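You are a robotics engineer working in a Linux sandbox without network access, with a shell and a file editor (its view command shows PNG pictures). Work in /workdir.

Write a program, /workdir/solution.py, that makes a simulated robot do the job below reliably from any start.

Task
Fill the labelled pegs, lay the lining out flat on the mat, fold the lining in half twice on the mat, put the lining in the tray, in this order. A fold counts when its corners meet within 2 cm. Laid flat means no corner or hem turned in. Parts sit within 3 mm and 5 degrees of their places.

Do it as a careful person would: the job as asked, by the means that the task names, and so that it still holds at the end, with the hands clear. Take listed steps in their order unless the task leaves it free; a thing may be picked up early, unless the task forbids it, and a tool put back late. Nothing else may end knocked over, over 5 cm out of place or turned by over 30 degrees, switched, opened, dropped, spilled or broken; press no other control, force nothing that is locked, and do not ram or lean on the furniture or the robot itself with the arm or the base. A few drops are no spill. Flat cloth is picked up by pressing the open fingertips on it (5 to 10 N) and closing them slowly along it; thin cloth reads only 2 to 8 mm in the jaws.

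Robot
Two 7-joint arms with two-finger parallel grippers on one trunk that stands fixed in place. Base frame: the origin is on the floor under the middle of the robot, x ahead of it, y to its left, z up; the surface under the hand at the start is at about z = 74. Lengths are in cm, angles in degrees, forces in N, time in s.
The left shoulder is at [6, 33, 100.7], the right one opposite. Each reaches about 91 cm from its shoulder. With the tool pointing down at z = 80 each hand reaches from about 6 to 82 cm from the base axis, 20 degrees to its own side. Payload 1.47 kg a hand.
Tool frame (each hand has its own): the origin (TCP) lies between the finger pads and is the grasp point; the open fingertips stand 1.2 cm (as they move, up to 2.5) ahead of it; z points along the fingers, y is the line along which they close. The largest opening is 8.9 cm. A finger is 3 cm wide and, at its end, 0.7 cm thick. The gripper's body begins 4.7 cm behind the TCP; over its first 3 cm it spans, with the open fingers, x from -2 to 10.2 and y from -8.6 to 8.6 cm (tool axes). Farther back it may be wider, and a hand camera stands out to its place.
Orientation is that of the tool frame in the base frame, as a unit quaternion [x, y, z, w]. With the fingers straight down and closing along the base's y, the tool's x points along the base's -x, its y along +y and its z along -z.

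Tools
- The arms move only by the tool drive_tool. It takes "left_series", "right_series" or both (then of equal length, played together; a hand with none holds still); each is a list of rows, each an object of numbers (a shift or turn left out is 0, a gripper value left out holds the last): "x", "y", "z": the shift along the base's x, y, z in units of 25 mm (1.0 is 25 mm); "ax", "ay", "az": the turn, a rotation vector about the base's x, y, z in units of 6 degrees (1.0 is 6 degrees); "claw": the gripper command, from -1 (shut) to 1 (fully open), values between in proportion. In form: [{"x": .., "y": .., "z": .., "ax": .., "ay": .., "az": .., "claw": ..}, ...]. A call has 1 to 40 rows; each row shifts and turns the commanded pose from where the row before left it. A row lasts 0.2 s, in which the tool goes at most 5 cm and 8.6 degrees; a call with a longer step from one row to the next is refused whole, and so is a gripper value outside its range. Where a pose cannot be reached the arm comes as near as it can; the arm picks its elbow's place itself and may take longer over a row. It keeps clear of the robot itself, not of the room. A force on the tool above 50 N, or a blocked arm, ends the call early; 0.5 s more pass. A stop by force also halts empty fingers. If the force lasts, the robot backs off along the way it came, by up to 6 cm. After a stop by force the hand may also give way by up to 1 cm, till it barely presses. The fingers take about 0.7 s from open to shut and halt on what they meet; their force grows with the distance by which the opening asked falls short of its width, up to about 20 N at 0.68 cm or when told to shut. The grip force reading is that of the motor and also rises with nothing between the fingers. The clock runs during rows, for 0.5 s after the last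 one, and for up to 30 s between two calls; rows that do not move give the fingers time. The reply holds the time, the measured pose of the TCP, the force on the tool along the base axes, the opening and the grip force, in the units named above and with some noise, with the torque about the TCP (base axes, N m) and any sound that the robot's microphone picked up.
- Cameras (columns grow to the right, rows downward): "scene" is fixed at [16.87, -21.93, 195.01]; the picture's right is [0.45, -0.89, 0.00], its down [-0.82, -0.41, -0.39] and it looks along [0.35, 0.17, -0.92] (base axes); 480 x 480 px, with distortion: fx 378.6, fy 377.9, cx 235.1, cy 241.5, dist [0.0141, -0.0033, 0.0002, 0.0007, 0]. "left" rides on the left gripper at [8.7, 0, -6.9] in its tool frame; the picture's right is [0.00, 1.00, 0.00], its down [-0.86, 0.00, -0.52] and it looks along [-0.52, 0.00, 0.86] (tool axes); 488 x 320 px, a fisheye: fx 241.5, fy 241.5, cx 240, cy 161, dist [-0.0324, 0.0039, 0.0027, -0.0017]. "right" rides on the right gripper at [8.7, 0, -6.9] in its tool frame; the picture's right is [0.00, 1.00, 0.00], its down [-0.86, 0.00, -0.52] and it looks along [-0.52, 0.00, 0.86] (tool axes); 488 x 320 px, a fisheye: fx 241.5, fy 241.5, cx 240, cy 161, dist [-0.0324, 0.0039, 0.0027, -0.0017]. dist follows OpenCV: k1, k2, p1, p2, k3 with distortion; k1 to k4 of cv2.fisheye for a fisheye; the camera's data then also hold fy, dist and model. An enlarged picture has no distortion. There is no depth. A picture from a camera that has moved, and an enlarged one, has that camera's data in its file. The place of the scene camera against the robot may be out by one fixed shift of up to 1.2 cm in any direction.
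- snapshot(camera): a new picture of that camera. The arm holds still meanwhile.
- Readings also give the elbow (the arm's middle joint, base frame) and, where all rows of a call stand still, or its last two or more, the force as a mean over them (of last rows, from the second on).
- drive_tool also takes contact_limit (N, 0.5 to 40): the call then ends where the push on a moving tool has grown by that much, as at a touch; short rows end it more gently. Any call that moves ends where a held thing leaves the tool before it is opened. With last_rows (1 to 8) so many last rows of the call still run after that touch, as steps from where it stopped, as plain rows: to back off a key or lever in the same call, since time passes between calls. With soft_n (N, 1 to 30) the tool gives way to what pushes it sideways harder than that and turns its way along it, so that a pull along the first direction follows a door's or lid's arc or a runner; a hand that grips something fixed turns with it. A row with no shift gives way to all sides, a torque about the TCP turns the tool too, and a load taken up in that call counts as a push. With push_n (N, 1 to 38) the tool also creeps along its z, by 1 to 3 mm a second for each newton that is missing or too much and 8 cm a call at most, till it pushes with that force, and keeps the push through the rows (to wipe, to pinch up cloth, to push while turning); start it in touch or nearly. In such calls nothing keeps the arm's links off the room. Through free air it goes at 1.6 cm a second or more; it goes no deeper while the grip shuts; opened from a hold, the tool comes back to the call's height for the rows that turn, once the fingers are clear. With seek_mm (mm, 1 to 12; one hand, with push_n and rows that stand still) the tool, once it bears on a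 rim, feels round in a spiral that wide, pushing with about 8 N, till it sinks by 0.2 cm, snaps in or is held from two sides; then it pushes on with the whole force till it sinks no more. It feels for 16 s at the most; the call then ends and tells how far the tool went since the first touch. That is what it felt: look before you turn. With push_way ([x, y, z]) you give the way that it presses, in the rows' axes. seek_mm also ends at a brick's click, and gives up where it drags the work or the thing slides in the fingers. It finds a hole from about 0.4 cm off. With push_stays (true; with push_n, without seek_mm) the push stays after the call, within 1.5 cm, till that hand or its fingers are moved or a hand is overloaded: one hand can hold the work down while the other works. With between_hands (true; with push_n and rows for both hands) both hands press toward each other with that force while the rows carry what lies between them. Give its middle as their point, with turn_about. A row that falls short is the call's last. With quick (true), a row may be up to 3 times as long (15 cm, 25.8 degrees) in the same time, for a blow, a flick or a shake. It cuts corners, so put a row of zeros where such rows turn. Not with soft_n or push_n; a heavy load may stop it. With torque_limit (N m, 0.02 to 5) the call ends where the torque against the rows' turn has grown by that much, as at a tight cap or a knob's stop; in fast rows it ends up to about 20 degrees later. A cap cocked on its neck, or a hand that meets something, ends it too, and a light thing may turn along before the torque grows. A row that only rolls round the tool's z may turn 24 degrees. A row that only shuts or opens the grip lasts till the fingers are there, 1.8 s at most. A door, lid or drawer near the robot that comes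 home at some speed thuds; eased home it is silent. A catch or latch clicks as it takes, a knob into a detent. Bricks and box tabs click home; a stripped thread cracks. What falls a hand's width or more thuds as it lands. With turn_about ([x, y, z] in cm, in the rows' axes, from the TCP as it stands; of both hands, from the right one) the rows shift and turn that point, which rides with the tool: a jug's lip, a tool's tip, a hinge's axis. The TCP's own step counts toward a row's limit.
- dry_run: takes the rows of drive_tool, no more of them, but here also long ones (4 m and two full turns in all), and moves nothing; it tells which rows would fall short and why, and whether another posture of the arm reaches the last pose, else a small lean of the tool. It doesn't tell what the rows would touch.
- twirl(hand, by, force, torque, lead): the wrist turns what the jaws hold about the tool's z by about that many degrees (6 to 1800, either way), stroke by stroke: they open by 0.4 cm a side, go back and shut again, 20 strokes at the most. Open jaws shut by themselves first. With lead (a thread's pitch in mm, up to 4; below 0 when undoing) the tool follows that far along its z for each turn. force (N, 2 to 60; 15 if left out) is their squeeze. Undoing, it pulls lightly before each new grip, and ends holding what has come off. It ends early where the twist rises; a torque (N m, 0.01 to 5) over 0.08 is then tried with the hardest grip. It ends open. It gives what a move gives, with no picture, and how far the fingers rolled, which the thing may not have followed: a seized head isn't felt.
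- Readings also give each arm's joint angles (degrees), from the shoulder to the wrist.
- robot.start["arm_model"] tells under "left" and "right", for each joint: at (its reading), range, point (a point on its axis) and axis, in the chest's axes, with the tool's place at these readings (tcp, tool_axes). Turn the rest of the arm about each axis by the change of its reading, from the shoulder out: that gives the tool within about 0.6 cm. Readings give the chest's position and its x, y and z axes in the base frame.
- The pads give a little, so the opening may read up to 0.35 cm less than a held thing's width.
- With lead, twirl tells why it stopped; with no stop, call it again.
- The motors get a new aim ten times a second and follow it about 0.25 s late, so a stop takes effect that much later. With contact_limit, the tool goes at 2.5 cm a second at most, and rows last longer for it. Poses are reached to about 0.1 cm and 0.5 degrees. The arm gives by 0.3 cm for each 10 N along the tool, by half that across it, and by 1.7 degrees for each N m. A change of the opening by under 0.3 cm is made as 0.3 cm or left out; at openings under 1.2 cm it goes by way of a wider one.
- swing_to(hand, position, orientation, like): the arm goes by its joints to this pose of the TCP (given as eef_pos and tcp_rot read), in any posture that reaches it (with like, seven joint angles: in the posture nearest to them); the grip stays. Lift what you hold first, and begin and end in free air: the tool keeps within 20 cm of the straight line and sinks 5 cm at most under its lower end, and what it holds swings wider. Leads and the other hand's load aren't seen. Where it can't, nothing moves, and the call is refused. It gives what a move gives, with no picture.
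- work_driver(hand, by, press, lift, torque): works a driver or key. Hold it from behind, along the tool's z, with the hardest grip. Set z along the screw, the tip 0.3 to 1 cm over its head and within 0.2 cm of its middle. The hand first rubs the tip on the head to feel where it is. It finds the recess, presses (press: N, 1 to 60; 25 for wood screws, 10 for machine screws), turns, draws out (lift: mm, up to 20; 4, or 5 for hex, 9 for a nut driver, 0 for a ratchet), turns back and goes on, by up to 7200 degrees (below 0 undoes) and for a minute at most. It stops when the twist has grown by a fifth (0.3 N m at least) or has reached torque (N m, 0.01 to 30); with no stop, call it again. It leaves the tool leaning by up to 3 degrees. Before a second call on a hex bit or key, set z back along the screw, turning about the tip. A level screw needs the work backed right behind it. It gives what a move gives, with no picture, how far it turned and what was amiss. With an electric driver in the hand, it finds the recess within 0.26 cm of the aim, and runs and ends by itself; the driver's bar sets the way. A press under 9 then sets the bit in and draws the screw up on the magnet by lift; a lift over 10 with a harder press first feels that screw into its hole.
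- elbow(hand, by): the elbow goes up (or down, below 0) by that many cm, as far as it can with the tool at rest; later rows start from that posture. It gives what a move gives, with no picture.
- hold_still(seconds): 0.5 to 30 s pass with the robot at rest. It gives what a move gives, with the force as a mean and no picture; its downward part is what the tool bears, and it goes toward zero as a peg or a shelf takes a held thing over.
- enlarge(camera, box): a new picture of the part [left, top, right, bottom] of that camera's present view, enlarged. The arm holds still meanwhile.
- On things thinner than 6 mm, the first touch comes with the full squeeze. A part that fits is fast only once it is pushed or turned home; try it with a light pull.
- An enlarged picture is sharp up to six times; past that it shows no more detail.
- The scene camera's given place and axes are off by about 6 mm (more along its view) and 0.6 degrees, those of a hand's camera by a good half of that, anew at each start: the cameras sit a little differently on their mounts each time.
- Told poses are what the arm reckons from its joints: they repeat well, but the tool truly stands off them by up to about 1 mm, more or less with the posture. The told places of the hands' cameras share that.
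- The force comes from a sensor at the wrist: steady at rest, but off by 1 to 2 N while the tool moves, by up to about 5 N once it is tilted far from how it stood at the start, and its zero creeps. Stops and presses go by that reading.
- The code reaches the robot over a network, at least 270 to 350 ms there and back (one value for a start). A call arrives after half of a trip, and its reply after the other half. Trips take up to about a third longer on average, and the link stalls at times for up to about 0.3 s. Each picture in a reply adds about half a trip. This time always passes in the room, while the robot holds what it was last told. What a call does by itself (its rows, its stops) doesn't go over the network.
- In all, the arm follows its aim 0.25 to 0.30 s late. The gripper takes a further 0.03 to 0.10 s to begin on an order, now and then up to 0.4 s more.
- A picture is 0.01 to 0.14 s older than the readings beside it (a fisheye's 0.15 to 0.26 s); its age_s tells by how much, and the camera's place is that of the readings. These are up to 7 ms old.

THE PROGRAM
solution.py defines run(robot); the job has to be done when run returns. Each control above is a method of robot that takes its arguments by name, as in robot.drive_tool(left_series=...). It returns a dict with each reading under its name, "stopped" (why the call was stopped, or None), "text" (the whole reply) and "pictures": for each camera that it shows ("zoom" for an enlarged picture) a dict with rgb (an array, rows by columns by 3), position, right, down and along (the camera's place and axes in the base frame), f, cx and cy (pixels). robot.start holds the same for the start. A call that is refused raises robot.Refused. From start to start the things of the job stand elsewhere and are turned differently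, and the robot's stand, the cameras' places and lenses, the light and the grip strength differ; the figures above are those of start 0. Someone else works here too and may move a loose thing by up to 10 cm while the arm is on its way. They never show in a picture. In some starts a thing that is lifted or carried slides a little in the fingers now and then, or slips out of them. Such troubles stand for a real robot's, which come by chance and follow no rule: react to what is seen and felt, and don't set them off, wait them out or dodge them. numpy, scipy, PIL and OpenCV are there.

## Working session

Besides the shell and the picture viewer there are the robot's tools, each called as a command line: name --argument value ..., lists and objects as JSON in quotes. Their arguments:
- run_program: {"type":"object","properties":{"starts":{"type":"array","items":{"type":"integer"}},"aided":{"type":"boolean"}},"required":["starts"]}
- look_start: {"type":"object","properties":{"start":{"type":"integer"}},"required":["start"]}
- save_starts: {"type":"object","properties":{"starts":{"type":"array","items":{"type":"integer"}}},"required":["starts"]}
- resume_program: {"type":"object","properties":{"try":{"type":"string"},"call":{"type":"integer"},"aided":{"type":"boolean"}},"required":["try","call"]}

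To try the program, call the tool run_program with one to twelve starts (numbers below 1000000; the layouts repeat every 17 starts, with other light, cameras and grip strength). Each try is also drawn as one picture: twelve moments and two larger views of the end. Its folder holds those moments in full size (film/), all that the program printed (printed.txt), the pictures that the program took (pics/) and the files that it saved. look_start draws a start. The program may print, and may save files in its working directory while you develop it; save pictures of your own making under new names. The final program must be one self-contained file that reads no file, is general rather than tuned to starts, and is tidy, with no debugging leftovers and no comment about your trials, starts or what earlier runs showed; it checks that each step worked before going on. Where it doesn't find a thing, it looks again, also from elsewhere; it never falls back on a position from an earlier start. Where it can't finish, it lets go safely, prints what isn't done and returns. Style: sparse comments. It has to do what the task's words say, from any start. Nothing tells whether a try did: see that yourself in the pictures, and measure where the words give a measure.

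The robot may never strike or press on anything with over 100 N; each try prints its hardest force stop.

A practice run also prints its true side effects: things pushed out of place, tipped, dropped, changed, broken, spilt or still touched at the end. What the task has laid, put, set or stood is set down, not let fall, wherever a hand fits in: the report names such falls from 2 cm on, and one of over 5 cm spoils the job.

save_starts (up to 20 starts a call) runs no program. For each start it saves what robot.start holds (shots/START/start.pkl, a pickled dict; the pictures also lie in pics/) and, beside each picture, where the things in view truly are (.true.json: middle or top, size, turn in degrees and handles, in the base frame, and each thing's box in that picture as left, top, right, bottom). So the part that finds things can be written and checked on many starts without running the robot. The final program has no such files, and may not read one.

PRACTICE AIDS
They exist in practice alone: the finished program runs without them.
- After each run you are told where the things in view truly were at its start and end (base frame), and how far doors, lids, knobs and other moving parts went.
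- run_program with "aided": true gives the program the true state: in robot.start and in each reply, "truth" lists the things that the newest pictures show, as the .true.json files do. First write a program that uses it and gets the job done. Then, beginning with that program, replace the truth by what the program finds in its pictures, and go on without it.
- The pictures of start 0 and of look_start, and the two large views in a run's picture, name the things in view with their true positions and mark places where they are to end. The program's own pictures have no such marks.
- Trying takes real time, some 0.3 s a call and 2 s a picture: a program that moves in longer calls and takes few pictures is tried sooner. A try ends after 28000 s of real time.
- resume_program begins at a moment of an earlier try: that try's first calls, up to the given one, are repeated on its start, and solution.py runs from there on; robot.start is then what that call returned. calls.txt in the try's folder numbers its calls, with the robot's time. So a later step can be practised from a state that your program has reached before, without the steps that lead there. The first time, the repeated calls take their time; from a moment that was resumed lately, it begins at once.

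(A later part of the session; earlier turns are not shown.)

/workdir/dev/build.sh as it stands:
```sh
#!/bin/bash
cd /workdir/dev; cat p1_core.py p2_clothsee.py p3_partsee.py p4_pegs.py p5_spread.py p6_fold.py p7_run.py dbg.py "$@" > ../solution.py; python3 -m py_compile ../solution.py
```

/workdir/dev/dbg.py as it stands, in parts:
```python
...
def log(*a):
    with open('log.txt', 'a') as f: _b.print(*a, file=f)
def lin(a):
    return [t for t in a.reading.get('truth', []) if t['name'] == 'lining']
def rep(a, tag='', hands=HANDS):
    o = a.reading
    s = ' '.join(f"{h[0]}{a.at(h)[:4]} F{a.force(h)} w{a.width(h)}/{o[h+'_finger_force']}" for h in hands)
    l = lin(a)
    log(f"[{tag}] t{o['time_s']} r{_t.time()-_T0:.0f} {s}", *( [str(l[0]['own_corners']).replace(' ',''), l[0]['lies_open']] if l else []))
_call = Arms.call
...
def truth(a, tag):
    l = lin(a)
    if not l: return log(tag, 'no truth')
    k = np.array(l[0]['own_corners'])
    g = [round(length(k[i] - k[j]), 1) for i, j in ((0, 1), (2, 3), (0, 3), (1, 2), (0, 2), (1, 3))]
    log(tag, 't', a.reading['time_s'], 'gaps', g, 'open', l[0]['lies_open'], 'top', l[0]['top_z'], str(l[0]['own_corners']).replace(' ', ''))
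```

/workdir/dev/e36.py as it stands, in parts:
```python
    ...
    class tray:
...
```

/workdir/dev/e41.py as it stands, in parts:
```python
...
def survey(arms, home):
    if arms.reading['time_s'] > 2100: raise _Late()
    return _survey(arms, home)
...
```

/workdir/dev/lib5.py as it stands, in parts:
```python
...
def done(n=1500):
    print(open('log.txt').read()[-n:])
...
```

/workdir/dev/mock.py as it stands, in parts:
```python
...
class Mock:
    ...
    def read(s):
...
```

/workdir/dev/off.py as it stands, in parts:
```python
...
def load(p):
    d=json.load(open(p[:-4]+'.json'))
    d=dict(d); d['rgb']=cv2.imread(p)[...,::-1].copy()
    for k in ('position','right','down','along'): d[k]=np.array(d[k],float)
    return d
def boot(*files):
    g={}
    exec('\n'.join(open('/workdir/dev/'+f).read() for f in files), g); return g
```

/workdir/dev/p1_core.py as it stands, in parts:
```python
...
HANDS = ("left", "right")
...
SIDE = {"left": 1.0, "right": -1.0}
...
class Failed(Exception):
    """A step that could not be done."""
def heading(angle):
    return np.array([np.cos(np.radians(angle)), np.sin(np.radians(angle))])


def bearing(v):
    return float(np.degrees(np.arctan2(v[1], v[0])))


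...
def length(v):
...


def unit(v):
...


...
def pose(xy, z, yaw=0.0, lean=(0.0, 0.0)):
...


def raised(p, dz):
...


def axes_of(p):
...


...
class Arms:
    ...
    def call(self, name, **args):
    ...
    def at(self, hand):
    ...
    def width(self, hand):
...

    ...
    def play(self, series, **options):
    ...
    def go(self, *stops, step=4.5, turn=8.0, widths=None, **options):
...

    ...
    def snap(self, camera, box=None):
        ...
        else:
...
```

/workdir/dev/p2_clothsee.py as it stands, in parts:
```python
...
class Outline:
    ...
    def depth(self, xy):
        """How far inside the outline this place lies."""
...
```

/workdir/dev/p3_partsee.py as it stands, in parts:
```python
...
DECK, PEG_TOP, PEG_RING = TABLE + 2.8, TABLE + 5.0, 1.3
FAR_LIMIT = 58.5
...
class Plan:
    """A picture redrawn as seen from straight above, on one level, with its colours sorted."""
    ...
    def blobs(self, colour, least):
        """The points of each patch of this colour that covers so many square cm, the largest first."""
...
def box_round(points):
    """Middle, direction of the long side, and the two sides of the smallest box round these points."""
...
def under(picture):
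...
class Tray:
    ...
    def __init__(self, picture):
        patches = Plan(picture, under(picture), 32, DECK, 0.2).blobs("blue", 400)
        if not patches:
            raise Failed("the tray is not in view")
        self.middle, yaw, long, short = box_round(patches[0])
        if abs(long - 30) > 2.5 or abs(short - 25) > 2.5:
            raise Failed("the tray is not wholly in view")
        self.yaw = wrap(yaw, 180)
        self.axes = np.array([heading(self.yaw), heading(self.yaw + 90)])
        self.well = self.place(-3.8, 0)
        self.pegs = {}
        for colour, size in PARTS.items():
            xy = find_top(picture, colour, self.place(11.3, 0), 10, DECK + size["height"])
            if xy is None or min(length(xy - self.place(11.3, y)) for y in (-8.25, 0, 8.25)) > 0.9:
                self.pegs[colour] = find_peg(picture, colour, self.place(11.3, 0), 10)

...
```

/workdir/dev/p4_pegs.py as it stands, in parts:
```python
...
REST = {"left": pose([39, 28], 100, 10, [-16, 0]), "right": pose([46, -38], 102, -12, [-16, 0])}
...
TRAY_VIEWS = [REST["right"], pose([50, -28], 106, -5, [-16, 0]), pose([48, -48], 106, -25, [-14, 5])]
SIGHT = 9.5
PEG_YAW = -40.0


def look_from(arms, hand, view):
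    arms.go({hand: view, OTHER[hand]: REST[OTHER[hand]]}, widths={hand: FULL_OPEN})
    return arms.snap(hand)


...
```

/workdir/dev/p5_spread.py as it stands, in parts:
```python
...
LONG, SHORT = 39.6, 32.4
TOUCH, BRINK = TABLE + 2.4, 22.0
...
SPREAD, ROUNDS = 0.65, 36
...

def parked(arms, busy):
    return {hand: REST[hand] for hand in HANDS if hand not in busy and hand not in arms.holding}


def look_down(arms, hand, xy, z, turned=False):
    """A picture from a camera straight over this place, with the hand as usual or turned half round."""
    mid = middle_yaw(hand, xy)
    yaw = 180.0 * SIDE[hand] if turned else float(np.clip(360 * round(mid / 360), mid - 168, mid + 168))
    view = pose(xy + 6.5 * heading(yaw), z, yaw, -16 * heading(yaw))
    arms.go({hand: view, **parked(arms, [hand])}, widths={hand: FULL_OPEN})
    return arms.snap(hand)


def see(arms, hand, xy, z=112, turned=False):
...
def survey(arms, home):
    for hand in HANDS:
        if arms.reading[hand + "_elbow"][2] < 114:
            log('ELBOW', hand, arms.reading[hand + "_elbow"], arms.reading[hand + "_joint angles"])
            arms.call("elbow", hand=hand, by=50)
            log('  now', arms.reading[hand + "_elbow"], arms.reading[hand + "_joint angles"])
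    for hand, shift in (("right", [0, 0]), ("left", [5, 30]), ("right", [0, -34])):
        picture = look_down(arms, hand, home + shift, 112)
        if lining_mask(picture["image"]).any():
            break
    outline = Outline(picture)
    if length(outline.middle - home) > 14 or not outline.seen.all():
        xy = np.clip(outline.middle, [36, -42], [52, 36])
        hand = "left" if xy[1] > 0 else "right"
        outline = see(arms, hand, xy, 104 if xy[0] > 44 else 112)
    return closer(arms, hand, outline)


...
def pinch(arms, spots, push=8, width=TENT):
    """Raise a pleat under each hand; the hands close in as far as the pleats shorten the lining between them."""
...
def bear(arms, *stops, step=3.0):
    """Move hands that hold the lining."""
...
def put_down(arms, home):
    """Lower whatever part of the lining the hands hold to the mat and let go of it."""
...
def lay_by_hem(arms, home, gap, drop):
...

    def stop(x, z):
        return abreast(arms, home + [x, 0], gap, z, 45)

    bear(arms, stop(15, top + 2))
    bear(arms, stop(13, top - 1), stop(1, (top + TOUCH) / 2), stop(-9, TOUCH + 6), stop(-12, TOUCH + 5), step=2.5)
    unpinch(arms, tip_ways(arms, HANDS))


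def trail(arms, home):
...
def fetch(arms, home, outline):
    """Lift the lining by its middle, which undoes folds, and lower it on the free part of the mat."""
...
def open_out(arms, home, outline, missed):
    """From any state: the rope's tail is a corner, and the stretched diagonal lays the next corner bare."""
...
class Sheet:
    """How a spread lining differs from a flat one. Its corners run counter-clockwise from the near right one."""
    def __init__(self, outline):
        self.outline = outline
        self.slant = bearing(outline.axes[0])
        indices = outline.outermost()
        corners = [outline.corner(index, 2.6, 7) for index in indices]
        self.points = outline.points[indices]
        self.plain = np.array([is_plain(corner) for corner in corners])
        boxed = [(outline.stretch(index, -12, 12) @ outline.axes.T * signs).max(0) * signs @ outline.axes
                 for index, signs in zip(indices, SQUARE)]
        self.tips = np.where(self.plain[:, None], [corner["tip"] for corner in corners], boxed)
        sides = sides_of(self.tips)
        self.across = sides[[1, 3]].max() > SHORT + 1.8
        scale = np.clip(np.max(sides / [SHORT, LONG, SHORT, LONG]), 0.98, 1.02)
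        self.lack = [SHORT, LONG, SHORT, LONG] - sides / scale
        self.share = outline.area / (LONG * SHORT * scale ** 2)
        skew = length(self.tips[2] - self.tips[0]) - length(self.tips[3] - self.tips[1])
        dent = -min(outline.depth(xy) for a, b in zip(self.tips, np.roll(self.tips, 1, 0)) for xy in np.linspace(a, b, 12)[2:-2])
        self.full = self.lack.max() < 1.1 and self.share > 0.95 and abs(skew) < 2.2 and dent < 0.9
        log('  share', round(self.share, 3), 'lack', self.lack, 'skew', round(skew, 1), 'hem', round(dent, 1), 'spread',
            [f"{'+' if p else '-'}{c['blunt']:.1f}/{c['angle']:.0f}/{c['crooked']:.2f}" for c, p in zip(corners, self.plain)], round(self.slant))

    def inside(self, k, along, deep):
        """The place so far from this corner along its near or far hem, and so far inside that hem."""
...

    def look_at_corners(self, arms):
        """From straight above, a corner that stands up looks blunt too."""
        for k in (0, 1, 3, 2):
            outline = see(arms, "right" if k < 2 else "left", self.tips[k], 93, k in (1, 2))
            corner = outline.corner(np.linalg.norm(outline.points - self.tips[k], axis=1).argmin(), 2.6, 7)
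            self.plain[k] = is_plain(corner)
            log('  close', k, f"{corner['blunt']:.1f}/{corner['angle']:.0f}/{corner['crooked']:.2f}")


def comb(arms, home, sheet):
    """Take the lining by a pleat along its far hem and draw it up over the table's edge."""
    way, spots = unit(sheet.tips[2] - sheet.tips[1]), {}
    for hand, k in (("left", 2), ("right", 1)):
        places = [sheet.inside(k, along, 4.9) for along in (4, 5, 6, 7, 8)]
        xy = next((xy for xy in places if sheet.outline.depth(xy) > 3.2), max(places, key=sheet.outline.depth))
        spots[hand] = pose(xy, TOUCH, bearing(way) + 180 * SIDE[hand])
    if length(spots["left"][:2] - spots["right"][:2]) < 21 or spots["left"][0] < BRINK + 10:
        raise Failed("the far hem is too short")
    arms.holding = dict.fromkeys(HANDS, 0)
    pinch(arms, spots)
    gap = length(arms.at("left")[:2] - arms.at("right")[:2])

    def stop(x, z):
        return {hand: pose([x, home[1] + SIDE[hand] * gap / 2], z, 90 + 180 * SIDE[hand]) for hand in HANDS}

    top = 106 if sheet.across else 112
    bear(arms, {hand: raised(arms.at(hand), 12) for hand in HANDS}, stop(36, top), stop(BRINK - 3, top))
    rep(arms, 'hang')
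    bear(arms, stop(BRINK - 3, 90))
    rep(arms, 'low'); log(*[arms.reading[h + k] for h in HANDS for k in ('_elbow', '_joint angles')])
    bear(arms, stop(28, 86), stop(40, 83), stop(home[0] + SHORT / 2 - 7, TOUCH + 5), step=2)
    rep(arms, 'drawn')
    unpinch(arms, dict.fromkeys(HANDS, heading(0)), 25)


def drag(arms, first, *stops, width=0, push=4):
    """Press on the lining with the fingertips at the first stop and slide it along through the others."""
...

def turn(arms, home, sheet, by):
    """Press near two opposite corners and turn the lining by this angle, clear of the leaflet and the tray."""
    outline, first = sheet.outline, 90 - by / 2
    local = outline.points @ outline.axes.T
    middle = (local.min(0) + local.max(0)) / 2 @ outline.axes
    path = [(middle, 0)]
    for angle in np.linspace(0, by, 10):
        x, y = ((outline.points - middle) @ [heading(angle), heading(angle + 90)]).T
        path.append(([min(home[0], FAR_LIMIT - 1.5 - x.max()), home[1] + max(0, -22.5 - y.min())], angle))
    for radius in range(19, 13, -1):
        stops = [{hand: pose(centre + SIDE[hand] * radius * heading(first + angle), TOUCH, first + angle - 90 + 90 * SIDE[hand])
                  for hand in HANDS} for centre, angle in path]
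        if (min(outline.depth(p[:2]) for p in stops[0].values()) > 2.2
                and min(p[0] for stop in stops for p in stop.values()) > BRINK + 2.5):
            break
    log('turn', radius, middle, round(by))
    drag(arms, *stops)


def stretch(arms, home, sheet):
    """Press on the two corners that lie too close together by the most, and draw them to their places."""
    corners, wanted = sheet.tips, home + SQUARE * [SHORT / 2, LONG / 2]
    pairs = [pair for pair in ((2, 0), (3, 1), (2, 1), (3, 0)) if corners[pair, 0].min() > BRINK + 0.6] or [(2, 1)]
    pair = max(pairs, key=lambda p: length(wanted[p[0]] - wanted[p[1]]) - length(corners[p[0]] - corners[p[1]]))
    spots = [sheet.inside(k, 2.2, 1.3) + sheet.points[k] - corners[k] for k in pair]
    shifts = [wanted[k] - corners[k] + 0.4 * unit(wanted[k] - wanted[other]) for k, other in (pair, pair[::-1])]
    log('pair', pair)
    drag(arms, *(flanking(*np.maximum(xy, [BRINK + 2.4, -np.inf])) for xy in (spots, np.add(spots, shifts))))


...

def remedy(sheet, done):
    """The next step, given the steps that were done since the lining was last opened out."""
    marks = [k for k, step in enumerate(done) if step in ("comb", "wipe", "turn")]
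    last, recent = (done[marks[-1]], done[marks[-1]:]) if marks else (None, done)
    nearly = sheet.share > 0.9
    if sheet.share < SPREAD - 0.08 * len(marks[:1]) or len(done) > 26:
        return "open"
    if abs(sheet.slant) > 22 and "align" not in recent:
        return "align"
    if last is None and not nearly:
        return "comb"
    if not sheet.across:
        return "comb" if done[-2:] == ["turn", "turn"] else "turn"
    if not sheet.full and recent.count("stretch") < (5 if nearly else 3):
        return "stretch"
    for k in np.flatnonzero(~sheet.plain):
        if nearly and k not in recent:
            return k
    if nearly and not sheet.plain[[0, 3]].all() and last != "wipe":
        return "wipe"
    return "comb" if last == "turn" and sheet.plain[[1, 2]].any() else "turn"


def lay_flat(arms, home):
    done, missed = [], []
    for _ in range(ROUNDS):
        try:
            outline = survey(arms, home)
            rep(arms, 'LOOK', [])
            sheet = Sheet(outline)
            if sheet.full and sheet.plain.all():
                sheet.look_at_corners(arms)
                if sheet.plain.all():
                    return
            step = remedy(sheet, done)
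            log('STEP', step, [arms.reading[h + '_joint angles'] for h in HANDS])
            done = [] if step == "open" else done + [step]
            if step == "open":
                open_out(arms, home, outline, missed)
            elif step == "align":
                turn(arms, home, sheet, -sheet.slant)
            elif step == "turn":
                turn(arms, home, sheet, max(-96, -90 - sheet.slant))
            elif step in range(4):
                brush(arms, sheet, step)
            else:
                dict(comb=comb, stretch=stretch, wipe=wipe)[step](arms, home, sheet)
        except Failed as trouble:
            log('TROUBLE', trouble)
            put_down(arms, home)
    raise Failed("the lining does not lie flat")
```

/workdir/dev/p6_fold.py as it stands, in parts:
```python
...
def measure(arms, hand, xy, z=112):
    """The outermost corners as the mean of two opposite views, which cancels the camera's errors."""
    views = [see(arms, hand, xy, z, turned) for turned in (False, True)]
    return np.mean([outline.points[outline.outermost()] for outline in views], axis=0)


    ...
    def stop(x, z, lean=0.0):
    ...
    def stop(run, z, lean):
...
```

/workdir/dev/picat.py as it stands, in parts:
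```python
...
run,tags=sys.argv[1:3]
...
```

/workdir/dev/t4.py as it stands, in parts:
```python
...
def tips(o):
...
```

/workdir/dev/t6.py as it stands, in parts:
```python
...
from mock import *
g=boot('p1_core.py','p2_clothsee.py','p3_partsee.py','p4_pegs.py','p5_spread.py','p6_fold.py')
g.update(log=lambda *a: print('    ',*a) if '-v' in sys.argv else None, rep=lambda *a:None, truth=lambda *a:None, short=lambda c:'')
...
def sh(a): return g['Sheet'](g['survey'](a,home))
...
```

View /workdir/tmp/m.png

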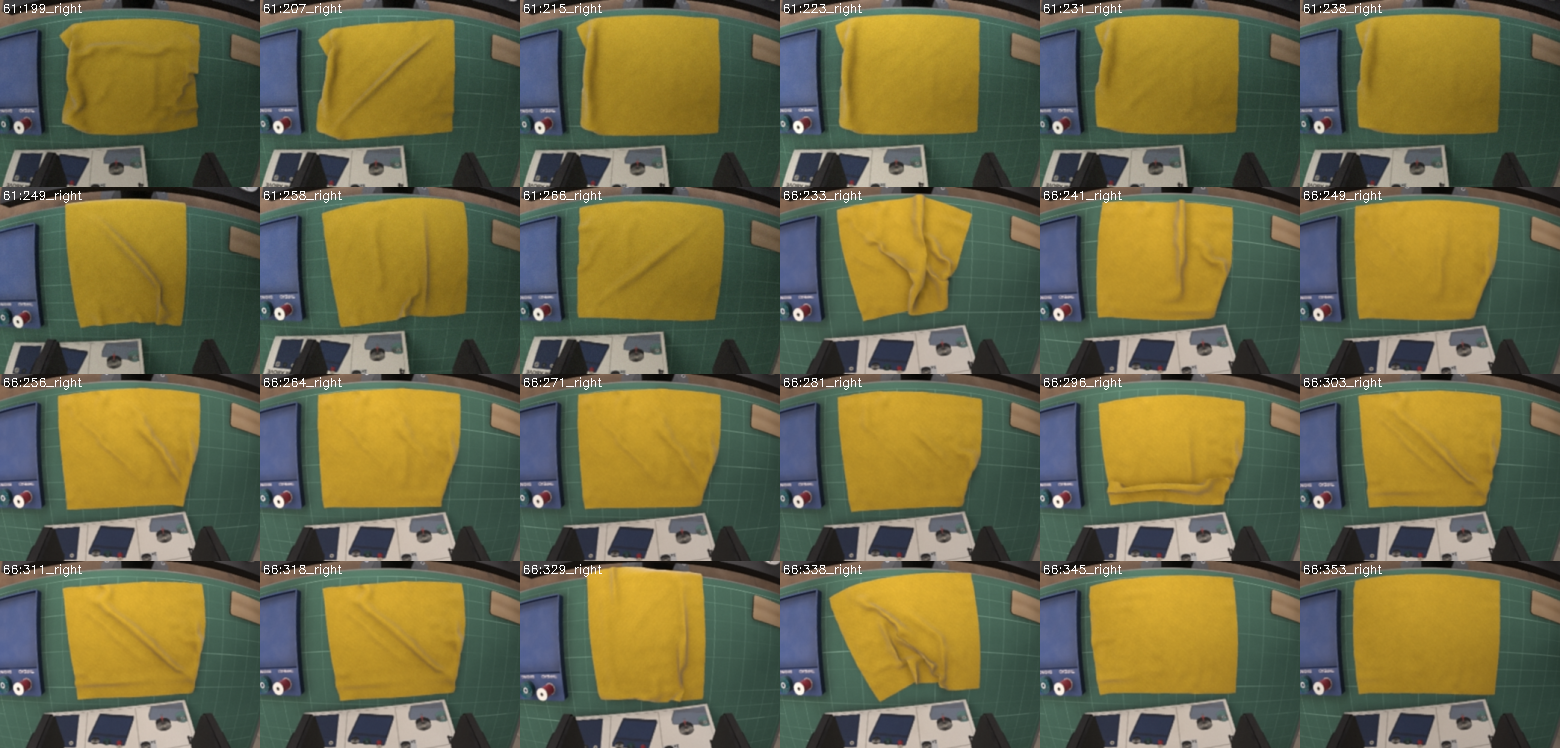

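```bash
cd /workdir/dev; cp p5_spread.py old4_p5.py; python3 - <<'E'
def sub(f, pairs):
    s=open(f).read()
    for a,b in pairs:
        assert a in s, (f,a)
        s=s.replace(a,b)
    open(f,'w').write(s)

sub('p3_partsee.py',[('''        patches = Plan(picture, under(picture), 32, DECK, 0.2).blobs("blue", 400)
        if not patches:
            raise Failed("the tray is not in view")
        self.middle, yaw, long, short = box_round(patches[0])
        if abs(long - 30) > 2.5 or abs(short - 25) > 2.5:
            raise Failed("the tray is not wholly in view")
''','''        patches = Plan(picture, under(picture), 32, DECK, 0.2).blobs("blue", 10)
        boxes = [box_round(np.vstack(patches[:count + 1])) for count in range(len(patches))]
        boxes = [box for box in boxes if abs(box[2] - 30) < 2.5 and abs(box[3] - 25) < 2.5]
        if not boxes:
            raise Failed("the tray is not in view")
        self.middle, yaw = boxes[0][:2]
''')])

sub('p4_pegs.py',[('''def look_from(arms, hand, view):
''','''def untwist(arms):
    """Swing each free arm back to its plain posture if its elbow or wrist has wandered."""
    for hand in HANDS:
        joints = arms.reading[hand + "_joint angles"]
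        if hand not in arms.holding and max(abs(joints[2]), abs(joints[4])) > 50:
            goal = REST[hand] + [0, 0, 4, 25 * SIDE[hand], 0, 0]
            arms.go({hand: goal, **parked(arms, [hand])})
            log('UNTWIST', hand, joints, arms.reading[hand + "_joint angles"])
            try:
                arms.call("swing_to", hand=hand, position=goal[:3].tolist(), like=POSTURE,
                          orientation=Rotation.from_matrix(axes_of(goal)).as_quat().tolist())
            except Failed as e:
                log('  ', e)
                arms.call("elbow", hand=hand, by=40)
            log('  now', arms.reading[hand + "_joint angles"], arms.at(hand), arms.reading['time_s'])


def parked(arms, busy):
    return {hand: REST[hand] for hand in HANDS if hand not in busy and hand not in arms.holding}


def look_from(arms, hand, view):
    untwist(arms)
'''),('SIGHT = 9.5\n','POSTURE = [0, -5, 0, 115, 0, 90, -145]\nSIGHT = 9.5\n')])

s=open('p5_spread.py').read()
a=s.index('def parked('); b=s.index('def look_down(')
s=s[:a]+s[b:]
a=s.index('    for hand in HANDS:\n        if arms.reading[hand + "_elbow"]'); b=s.index('    for hand, shift in (("right", [0, 0])')
s=s[:a]+'    untwist(arms)\n'+s[b:]
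a=s.index('def turn('); b=s.index('def stretch(')
s=s[:a]+'''def turn(arms, home, sheet, by):
    """Press near two opposite corners and turn the lining by this angle, clear of the leaflet and the tray."""
    outline, first = sheet.outline, 90 - by / 2
    line = outline.middle + np.outer(np.linspace(-19, 19, 77), heading(first))
    line = [xy for xy in line if outline.depth(xy) > 2.2 and xy[0] > BRINK + 2.5]
    if len(line) < 50:
        raise Failed("the lining is too narrow to be turned")
    middle, radius = (line[0] + line[-1]) / 2, length(line[-1] - line[0]) / 2
    path = [(middle, 0)]
    for angle in np.linspace(0, by, 10):
        x, y = ((outline.points - middle) @ [heading(angle), heading(angle + 90)]).T
        ahead = min(home[0] - (x.min() + x.max()) / 2, FAR_LIMIT - 1.5 - x.max())
        path.append(([max(ahead, BRINK + 2.5 + radius * abs(heading(first + angle)[0])),
                      home[1] + max(-(y.min() + y.max()) / 2, -22.5 - y.min())], angle))
    log('turn', round(radius, 1), middle, round(by))
    drag(arms, *({hand: pose(centre + SIDE[hand] * radius * heading(first + angle), TOUCH,
                             first + angle - 90 + 90 * SIDE[hand]) for hand in HANDS} for centre, angle in path))


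'''+s[b:]
a=s.index('def remedy('); b=s.index('def lay_flat(')
s=s[:a]+'''def remedy(sheet, done):
    """The next step, given the steps that were done since the lining was last opened out."""
    marks = [k for k, step in enumerate(done) if step in ("comb", "wipe", "turn")]
    last, recent = (done[marks[-1]], done[marks[-1]:]) if marks else (None, done)
    nearly, may_comb = sheet.share > 0.9, sheet.comb_spots() is not None
    if sheet.share < SPREAD - 0.08 * bool(marks) or len(done) > 26 or done.count("trouble") > 2:
        return "open"
    if abs(sheet.slant) > 22 and "align" not in recent:
        return "align"
    if "comb" not in done and not nearly and not any(step == "stretch" for step in done):
        return "comb" if may_comb else "turn" if len(marks) < 3 else "open"
    if sheet.lengthwise or (sheet.seems_lengthwise and last != "turn"):
        return "turn"
    if done[-2:] == ["turn", "turn"] and sheet.share < 0.8 and may_comb:
        return "comb"
    if not sheet.full and recent.count("stretch") < (4 if nearly else 3):
        return "stretch"
    for k in np.flatnonzero(~sheet.plain):
        if nearly and k not in recent:
            return k
    if nearly and not sheet.plain[[0, 3]].all() and last != "wipe":
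        return "wipe"
    return "comb" if last == "turn" and may_comb and sheet.plain[[1, 2]].any() else "turn"


'''+s[b:]
open('p5_spread.py','w').write(s)
sub('p5_spread.py',[('''        self.across = sides[[1, 3]].max() > SHORT + 1.8
''','''        deep, wide = sides[[0, 2]].max() - SHORT, sides[[1, 3]].max() - SHORT
        self.lengthwise = deep > 1.8 > wide
        self.seems_lengthwise = wide < 1.8 and (deep > 1.8 or abs(wide) < abs(deep))
'''),
('''    def look_at_corners(''','''    def comb_spots(self):
        """Two places along the far hem for the hands to take, if it is long enough."""
        spots = {}
        for hand, k in (("left", 2), ("right", 1)):
            places = [self.inside(k, along, 4.9) for along in range(4, 12)]
            spots[hand] = next((xy for xy in places if self.outline.depth(xy) > 3.2), places[-1])
        return spots if length(spots["left"] - spots["right"]) > 21 and spots["left"][0] > BRINK + 10 else None

    def look_at_corners('''),
('''    way, spots = unit(sheet.tips[2] - sheet.tips[1]), {}
    for hand, k in (("left", 2), ("right", 1)):
        places = [sheet.inside(k, along, 4.9) for along in (4, 5, 6, 7, 8)]
        xy = next((xy for xy in places if sheet.outline.depth(xy) > 3.2), max(places, key=sheet.outline.depth))
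        spots[hand] = pose(xy, TOUCH, bearing(way) + 180 * SIDE[hand])
    if length(spots["left"][:2] - spots["right"][:2]) < 21 or spots["left"][0] < BRINK + 10:
        raise Failed("the far hem is too short")
    arms.holding = dict.fromkeys(HANDS, 0)
    pinch(arms, spots)
''','''    yaw = bearing(sheet.tips[2] - sheet.tips[1])
    arms.holding = dict.fromkeys(HANDS, 0)
    pinch(arms, {hand: pose(xy, TOUCH, yaw + 180 * SIDE[hand]) for hand, xy in sheet.comb_spots().items()})
'''),
('''    def stop(x, z):
        return {hand: pose([x, home[1] + SIDE[hand] * gap / 2], z, 90 + 180 * SIDE[hand]) for hand in HANDS}

    top = 106 if sheet.across else 112
    bear(arms, {hand: raised(arms.at(hand), 12) for hand in HANDS}, stop(36, top), stop(BRINK - 3, top))
    rep(arms, 'hang')
    bear(arms, stop(BRINK - 3, 90))
''','''    def stop(x, z, lean=0):
        return {hand: pose([x, home[1] + SIDE[hand] * gap / 2], z, 90 + 180 * SIDE[hand], [-lean, 0]) for hand in HANDS}

    top = 112 if sheet.seems_lengthwise else 106
    bear(arms, {hand: raised(arms.at(hand), 12) for hand in HANDS}, stop(36, top), stop(BRINK - 2.4, top, 15))
    rep(arms, 'hang')
    bear(arms, stop(BRINK - 2.4, 90, 15))
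'''),
('stop(28, 86), stop(40, 83)','stop(28, 86, 15), stop(40, 83)'),
('''            log('TROUBLE', trouble)
            put_down(arms, home)
    raise Failed("the lining does not lie flat")''','''            log('TROUBLE', trouble)
            done.append("trouble")
            put_down(arms, home)
    raise Failed("the lining does not lie flat")'''),
('and not any(step == "stretch" for step in done)','and "stretch" not in done'),
])
sub('p6_fold.py',[('''    views = [see(arms, hand, xy, z, turned)''','''    untwist(arms)
    views = [see(arms, hand, xy, z, turned)''')])
E
cd ..; cat >> dev/mock.py <<'E'
E
python3 dev/t6.py; sed -i 's/sh.across/not sh.seems_lengthwise/' dev/t5.py
cat > dev/t7.py <<'E'
import sys; sys.path.insert(0,'dev')
from off import *
import subprocess
g=boot('p1_core.py','p2_clothsee.py','p3_partsee.py','p4_pegs.py','p5_spread.py','p6_fold.py')
for s in (55,57,60,61,62,65,66):
    f=subprocess.run(['python3','dev/picat.py','070','TRAY+',str(s)],capture_output=True,text=True).stdout.split()[0]
    p=load(f); p['image']=g['balanced'](p['rgb'])[0]
    t=g['Tray'](p); print(f,t.middle,round(t.yaw,1),t.pegs)
E
python3 dev/t7.py
```

```text
flat ok 21
comb ok 34
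stretch ok 12
wipe ok 23
brush0 ok 18
brush1 ok 21
brush2 ok 21
brush3 ok 17
turn ok 22
turn2 ok 23
comb2 ok 36
align-40 ok 18
align30 ok 17
fetch ok 24
open ok 21
fold1 ok 31
45.89999999999989
edge ok 16
fold2 ok 49
tray Failed: the corners of the folded lining do not meet 91
/workdir/runs/070_start55/pics/358_right.png [ 41.76 -32.48] 0.0 {}
/workdir/runs/070_start57/pics/442_right.png [ 41.2  -31.92] 0.0 {}
/workdir/runs/070_start60/pics/419_right.png [ 40.69 -32.5 ] 0.0 {}
/workdir/runs/070_start61/pics/376_right.png [ 41.46 -41.82] 0.0 {}
/workdir/runs/070_start62/pics/307_right.png [ 41.61 -42.4 ] 0.0 {}
/workdir/runs/070_start65/pics/434_right.png [ 41.69 -31.96] 0.0 {}
/workdir/runs/070_start66/pics/453_right.png [ 41.09 -42.43] 0.0 {}
```

```bash
cd /workdir/dev; cat > e42.py <<'E'
def dist(a, tag, hand='left'):
    l = lin(a)
    if not l: return log(tag, 'no truth')
    k = np.array(l[0]['own_corners']); p = a.at(hand)[:3]
    log('D', tag, np.sort(np.linalg.norm(k - p, axis=1)), 'low', round(p[2] - min(np.array(l[0]['corners'])[:, 2].min(), k[:, 2].min()), 1), 'w', a.width(hand), a.reading['time_s'])
def trail(arms, home):
    here, yaw = arms.at("left"), arms.holding["left"] - 90
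    bear(arms, {"left": pose(here[:2] * 0.6 + [17, 10], 106, here[3] * 0.6 + yaw * 0.4)},
         {"left": pose([43, 12], 127, yaw, [12, -8])}, {"left": pose(home + [0, 8], 137, yaw, [30, -30])}, step=4)
    dist(arms, 'hang'); arms.snap('scene')
    arms.play({"left": [{"z": -4}, {"z": 4}] * 3}, quick=True); dist(arms, 'vert')
    arms.play({"left": [{"y": 2.5}] + [{"y": -5}, {"y": 5}] * 3 + [{"y": -2.5}] + [{}] * 4}, quick=True); dist(arms, 'fast')
    arms.play({"left": [{"y": 3}] + [{}, {"y": -6}, {}, {"y": 6}] * 2 + [{}, {"y": -3}] + [{}] * 8}, quick=True); dist(arms, 'slow'); arms.snap('scene')
    bear(arms, {"left": pose(home + [2, -10], 126, yaw, [18, -28])}, step=2.5); dist(arms, 'start')
    bear(arms, {"left": pose(home + [3, 18], 103, yaw, [5, -5])}, {"left": pose(home + [3, 42], 82, yaw)}, step=3.5)
    dist(arms, 'laid')
def lay_flat(arms, home):
    missed = []
    for k in range(5):
        try:
            outline = survey(arms, home); rep(arms, 'LOOK', []); sheet = Sheet(outline)
            if k == 4: break
            log('STEP open')
            if sheet.share > SPREAD:
                fetch(arms, home, outline); outline = survey(arms, home); rep(arms, 'HEAP', [])
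            open_out(arms, home, outline, missed)
        except Failed as trouble:
            log('TROUBLE', trouble); put_down(arms, home)
    raise Failed('enough')
E
./build.sh e42.py
```

```text
(no output)
```

run_program --starts '[51,52,53,58,64,54,56,59]' --aided true

```text
start 51: the program ran to its end; ended at 667 s after 282 calls; force stops 0; side effects: none; picture: runs/071_start51/film.png
truly, at the start (base frame, cm): spool of red thread middle [36.8, 11.4, 75.6], turned 52.0 degrees; roll of teal binding middle [26.4, 38.6, 75.5], turned -125.0 degrees; roll of black webbing middle [32.6, 28.5, 76.0], turned 158.0 degrees; lining middle [57.3, 28.3, 76.0], its own corners [[54.2, 32.3, 74.1], [47.8, 23.8, 75.5], [66.3, 27.6, 74.1], [61.6, 40.3, 74.1]], 24% lying open; mat top [54.5, -8.0, 74.0], turned -90.0 degrees; tray top [37.7, -42.0, 74.5], turned -90.0 degrees; trimmings board middle [30.0, 25.5, 74.4], turned -90.0 degrees; leaflet middle [74.5, -19.9, 87.3], turned -85.0 degrees
truly, at the end (base frame, cm): spool of red thread middle [52.8, -33.8, 79.3], turned 178.0 degrees; roll of teal binding middle [52.9, -42.0, 77.8], turned -127.0 degrees; roll of black webbing middle [52.8, -50.1, 78.0], turned 159.0 degrees; lining middle [32.2, -6.1, 74.7], its own corners [[25.7, -27.0, 74.5], [49.9, -0.5, 74.1], [26.7, 14.1, 75.3], [29.0, -19.0, 74.9]], 59% lying open; mat top [54.5, -8.0, 74.0], turned -90.0 degrees; tray top [37.7, -42.0, 74.5], turned -90.0 degrees; tray middle [41.5, -42.0, 76.5], turned -90.0 degrees; trimmings board middle [30.2, 25.8, 74.4], turned -88.0 degrees; leaflet middle [74.5, -19.9, 87.3], turned -85.0 degrees
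Stopped: enough
Not done: lay the lining flat; fold it twice; put it in the tray

start 52: the program ran to its end; ended at 719 s after 320 calls; force stops 0; side effects: none; picture: runs/071_start52/film.png
truly, at the start (base frame, cm): spool of red thread middle [27.6, 8.7, 75.6], turned -1.0 degrees; roll of teal binding middle [34.1, 38.4, 75.5], turned -111.0 degrees; roll of black webbing middle [33.4, 24.6, 76.0], turned -105.0 degrees; lining middle [55.8, 19.5, 75.9], its own corners [[51.1, 24.7, 74.1], [47.3, 11.3, 76.0], [65.6, 21.2, 74.1], [57.8, 33.4, 74.1]], 25% lying open; mat top [54.5, -8.0, 74.0], turned -90.0 degrees; tray top [37.7, -42.0, 74.5], turned -90.0 degrees; trimmings board middle [30.0, 25.5, 74.4], turned -90.0 degrees; leaflet middle [73.4, -6.7, 87.3], turned -97.0 degrees; tray middle [41.5, -42.0, 76.5], turned -90.0 degrees
truly, at the end (base frame, cm): spool of red thread middle [52.8, -33.9, 79.3], turned 118.0 degrees; roll of teal binding middle [52.8, -42.1, 77.8], turned -112.0 degrees; roll of black webbing middle [52.7, -50.2, 78.0], turned -105.0 degrees; lining middle [36.5, -4.9, 74.9], its own corners [[27.0, 13.3, 74.1], [24.2, -22.6, 74.1], [46.6, -22.2, 74.4], [48.6, 10.8, 74.5]], 67% lying open; mat top [54.5, -8.0, 74.0], turned -90.0 degrees; tray top [37.7, -42.0, 74.5], turned -90.0 degrees; trimmings board middle [30.1, 25.6, 74.4], turned -91.0 degrees; tray middle [41.5, -42.0, 76.5], turned -90.0 degrees
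Stopped: enough
Not done: lay the lining flat; fold it twice; put it in the tray

start 53: the program ran to its end; ended at 779 s after 340 calls; force stops 0; side effects: none; picture: runs/071_start53/film.png
truly, at the start (base frame, cm): spool of red thread middle [24.6, 10.0, 75.6], turned 156.0 degrees; roll of teal binding middle [26.1, 38.2, 75.6], turned -152.0 degrees; roll of black webbing middle [26.6, 25.4, 76.0], turned -176.0 degrees; lining middle [59.5, 25.7, 76.0], its own corners [[56.2, 33.2, 74.1], [50.1, 19.7, 75.5], [70.0, 24.0, 74.1], [59.2, 37.8, 74.1]], 28% lying open; mat top [54.5, -8.0, 74.0], turned -90.0 degrees; tray top [37.7, -42.0, 74.5], turned -90.0 degrees; leaflet middle [71.2, -19.8, 87.3], turned -86.0 degrees; trimmings board middle [30.1, 26.3, 74.4], turned -91.0 degrees; tray middle [41.5, -42.0, 76.5], turned -90.0 degrees
truly, at the end (base frame, cm): spool of red thread middle [52.7, -33.9, 79.3], turned -3.0 degrees; roll of teal binding middle [52.8, -42.1, 77.8], turned -153.0 degrees; roll of black webbing middle [52.8, -50.3, 78.0], turned -177.0 degrees; lining middle [50.8, -1.7, 74.6], its own corners [[53.4, 23.5, 74.7], [37.8, -6.2, 74.3], [53.5, -26.7, 74.3], [43.1, 3.2, 74.1]], 50% lying open; mat top [54.5, -8.0, 74.0], turned -90.0 degrees; tray top [37.7, -42.0, 74.5], turned -90.0 degrees; tray middle [41.5, -42.0, 76.5], turned -90.0 degrees; trimmings board middle [29.8, 26.4, 74.4], turned -92.0 degrees; leaflet middle [71.2, -19.8, 87.3], turned -86.0 degrees
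Stopped: enough
Not done: lay the lining flat; fold it twice; put it in the tray

start 58: the program ran to its end; ended at 652 s after 296 calls; force stops 0; side effects: none; picture: runs/071_start58/film.png
truly, at the start (base frame, cm): spool of red thread middle [30.4, 17.8, 77.3], turned -140.0 degrees; roll of teal binding middle [32.0, 33.5, 75.8], turned 10.0 degrees; roll of black webbing middle [29.0, 25.3, 76.0], turned -87.0 degrees; lining middle [58.3, 17.7, 76.2], its own corners [[54.8, 20.5, 74.1], [49.0, 11.4, 75.3], [68.8, 13.7, 74.1], [61.6, 31.1, 74.1]], 26% lying open; mat top [54.5, -8.0, 74.0], turned -90.0 degrees; tray top [37.7, -42.0, 74.5], turned -90.0 degrees; trimmings board middle [28.9, 25.7, 74.4], turned -87.0 degrees; leaflet middle [69.3, -9.2, 87.3], turned -90.0 degrees; tray middle [41.5, -42.0, 76.5], turned -90.0 degrees
truly, at the end (base frame, cm): spool of red thread middle [52.7, -33.9, 79.3], turned -141.0 degrees; roll of teal binding middle [52.7, -42.1, 77.8], turned 5.0 degrees; roll of black webbing middle [52.8, -50.3, 78.0], turned -87.0 degrees; lining middle [37.8, -6.0, 74.7], its own corners [[26.7, 12.7, 74.1], [53.7, 2.9, 74.3], [47.6, -7.7, 75.2], [20.5, -17.7, 74.4]], 58% lying open; mat top [54.5, -8.0, 74.0], turned -90.0 degrees; tray top [37.6, -42.0, 74.5], turned -90.0 degrees; tray middle [41.5, -42.0, 76.5], turned -90.0 degrees; trimmings board middle [29.0, 25.7, 74.4], turned -86.0 degrees; leaflet middle [69.3, -9.2, 87.3], turned -90.0 degrees
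Stopped: enough
Not done: lay the lining flat; fold it twice; put it in the tray

start 64: the program ran to its end; ended at 700 s after 324 calls; force stops 0; side effects: none; picture: runs/071_start64/film.png
truly, at the start (base frame, cm): spool of red thread middle [30.3, 9.3, 75.7], turned -4.0 degrees; roll of teal binding middle [31.9, 38.2, 75.7], turned -138.0 degrees; roll of black webbing middle [27.0, 24.3, 76.0], turned -170.0 degrees; lining middle [56.9, 23.5, 75.8], its own corners [[55.5, 29.2, 74.1], [47.8, 17.0, 76.1], [66.9, 22.4, 74.1], [59.2, 37.2, 74.1]], 27% lying open; mat top [54.5, -8.0, 74.0], turned -90.0 degrees; tray top [37.7, -42.0, 74.5], turned -90.0 degrees; trimmings board middle [30.0, 25.5, 74.4], turned -90.0 degrees; leaflet middle [76.9, -13.8, 87.3], turned -102.0 degrees; tray middle [41.5, -42.0, 76.5], turned -90.0 degrees
truly, at the end (base frame, cm): spool of red thread middle [52.9, -33.8, 79.3], turned 58.0 degrees; roll of teal binding middle [52.7, -42.0, 77.8], turned -145.0 degrees; roll of black webbing middle [52.9, -50.2, 78.0], turned -175.0 degrees; lining middle [38.0, -3.8, 74.2], its own corners [[25.7, 12.4, 74.2], [22.9, -19.0, 74.1], [49.8, -25.3, 74.4], [55.9, 13.0, 74.1]], 85% lying open; mat top [54.5, -8.0, 74.0], turned -90.0 degrees; tray top [37.7, -42.0, 74.5], turned -90.0 degrees; tray middle [41.5, -42.0, 76.5], turned -90.0 degrees; trimmings board middle [29.9, 25.6, 74.4], turned -90.0 degrees; leaflet middle [76.9, -13.8, 87.3], turned -102.0 degrees
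Stopped: enough
Not done: lay the lining flat; fold it twice; put it in the tray

start 54: the program ran to its end; ended at 744 s after 367 calls; force stops 0; side effects: none; picture: runs/071_start54/film.png
truly, at the start (base frame, cm): spool of red thread middle [31.9, 15.8, 77.3], turned -26.0 degrees; roll of teal binding middle [30.7, 33.3, 75.8], turned 163.0 degrees; roll of black webbing middle [32.5, 22.4, 76.0], turned -97.0 degrees; lining middle [49.7, 19.2, 76.0], its own corners [[46.0, 21.7, 74.1], [41.8, 11.9, 75.5], [58.5, 20.6, 74.1], [52.6, 33.5, 74.1]], 28% lying open; mat top [54.5, -8.0, 74.0], turned -90.0 degrees; tray top [37.7, -42.0, 74.5], turned -90.0 degrees; trimmings board middle [30.6, 25.6, 74.4], turned -102.0 degrees; tray middle [41.5, -42.0, 76.5], turned -90.0 degrees; leaflet middle [77.5, -13.3, 87.3], turned -72.0 degrees
truly, at the end (base frame, cm): spool of red thread middle [52.8, -33.9, 79.3], turned -55.0 degrees; roll of teal binding middle [52.8, -42.0, 77.8], turned 159.0 degrees; roll of black webbing middle [52.7, -50.2, 78.0], turned -111.0 degrees; lining middle [38.6, 1.8, 76.2], its own corners [[37.3, -7.2, 74.1], [37.4, 8.4, 74.4], [34.5, 7.5, 74.1], [40.9, -2.3, 74.7]], 19% lying open; mat top [54.5, -8.0, 74.0], turned -90.0 degrees; tray top [37.7, -42.0, 74.5], turned -90.0 degrees; tray middle [41.5, -42.0, 76.5], turned -90.0 degrees; trimmings board middle [29.9, 25.7, 74.4], turned -103.0 degrees; leaflet middle [77.5, -13.3, 87.3], turned -72.0 degrees
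Stopped: enough
Not done: lay the lining flat; fold it twice; put it in the tray

start 56: the program ran to its end; ended at 661 s after 318 calls; force stops 0; side effects: none; picture: runs/071_start56/film.png
truly, at the start (base frame, cm): spool of red thread middle [33.0, 14.8, 77.3], turned -70.0 degrees; roll of teal binding middle [26.0, 13.3, 75.6], turned -110.0 degrees; roll of black webbing middle [27.3, 29.9, 76.0], turned -117.0 degrees; lining middle [52.3, 17.8, 76.0], its own corners [[47.2, 23.8, 74.1], [44.7, 9.4, 75.7], [61.7, 19.9, 74.1], [51.1, 29.6, 74.1]], 26% lying open; mat top [54.5, -8.0, 74.0], turned -90.0 degrees; tray top [37.7, -42.0, 74.5], turned -90.0 degrees; leaflet middle [73.4, -17.4, 87.3], turned -74.0 degrees; trimmings board middle [30.0, 25.5, 74.4], turned -90.0 degrees; tray middle [41.5, -42.0, 76.5], turned -90.0 degrees
truly, at the end (base frame, cm): spool of red thread middle [52.8, -33.8, 79.3], turned -63.0 degrees; roll of teal binding middle [52.8, -42.1, 77.8], turned -127.0 degrees; roll of black webbing middle [52.7, -50.2, 78.0], turned -65.0 degrees; lining middle [47.6, -0.5, 74.5], its own corners [[52.1, -25.8, 74.1], [36.2, 4.8, 74.1], [51.4, 25.1, 74.1], [42.5, -2.7, 74.2]], 55% lying open; mat top [54.5, -8.0, 74.0], turned -90.0 degrees; tray top [37.7, -42.0, 74.5], turned -90.0 degrees; tray middle [41.5, -42.0, 76.5], turned -90.0 degrees; trimmings board middle [29.7, 25.6, 74.4], turned -90.0 degrees; leaflet middle [73.4, -17.4, 87.3], turned -74.0 degrees
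Stopped: enough
Not done: lay the lining flat; fold it twice; put it in the tray

start 59: the program ran to its end; ended at 613 s after 261 calls; force stops 0; side effects: none; picture: runs/071_start59/film.png
truly, at the start (base frame, cm): spool of red thread middle [29.0, 15.7, 77.3], turned -22.0 degrees; roll of teal binding middle [33.2, 33.9, 75.8], turned -131.0 degrees; roll of black webbing middle [28.1, 24.0, 76.0], turned -95.0 degrees; lining middle [53.4, 21.0, 75.9], its own corners [[50.8, 27.0, 74.1], [45.5, 14.3, 75.6], [64.7, 20.9, 74.1], [58.5, 33.0, 74.1]], 26% lying open; mat top [54.5, -8.0, 74.0], turned -90.0 degrees; tray top [37.7, -42.0, 74.5], turned -90.0 degrees; trimmings board middle [30.0, 25.5, 74.4], turned -90.0 degrees; leaflet middle [70.5, -6.9, 87.3], turned -89.0 degrees
truly, at the end (base frame, cm): spool of red thread middle [52.8, -33.9, 79.3], turned -23.0 degrees; roll of teal binding middle [52.8, -42.0, 77.8], turned -130.0 degrees; roll of black webbing middle [52.7, -50.1, 78.0], turned -95.0 degrees; lining middle [53.0, -4.7, 75.2], its own corners [[46.3, 5.5, 74.2], [59.6, -25.3, 74.1], [35.9, -9.3, 74.1], [46.9, 2.8, 74.8]], 42% lying open; mat top [54.5, -8.0, 74.0], turned -90.0 degrees; tray top [37.7, -42.0, 74.5], turned -90.0 degrees; tray middle [41.5, -42.0, 76.5], turned -90.0 degrees; trimmings board middle [29.5, 25.7, 74.4], turned -90.0 degrees; leaflet middle [70.5, -6.9, 87.3], turned -89.0 degrees
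Stopped: enough
Not done: lay the lining flat; fold it twice; put it in the tray
```

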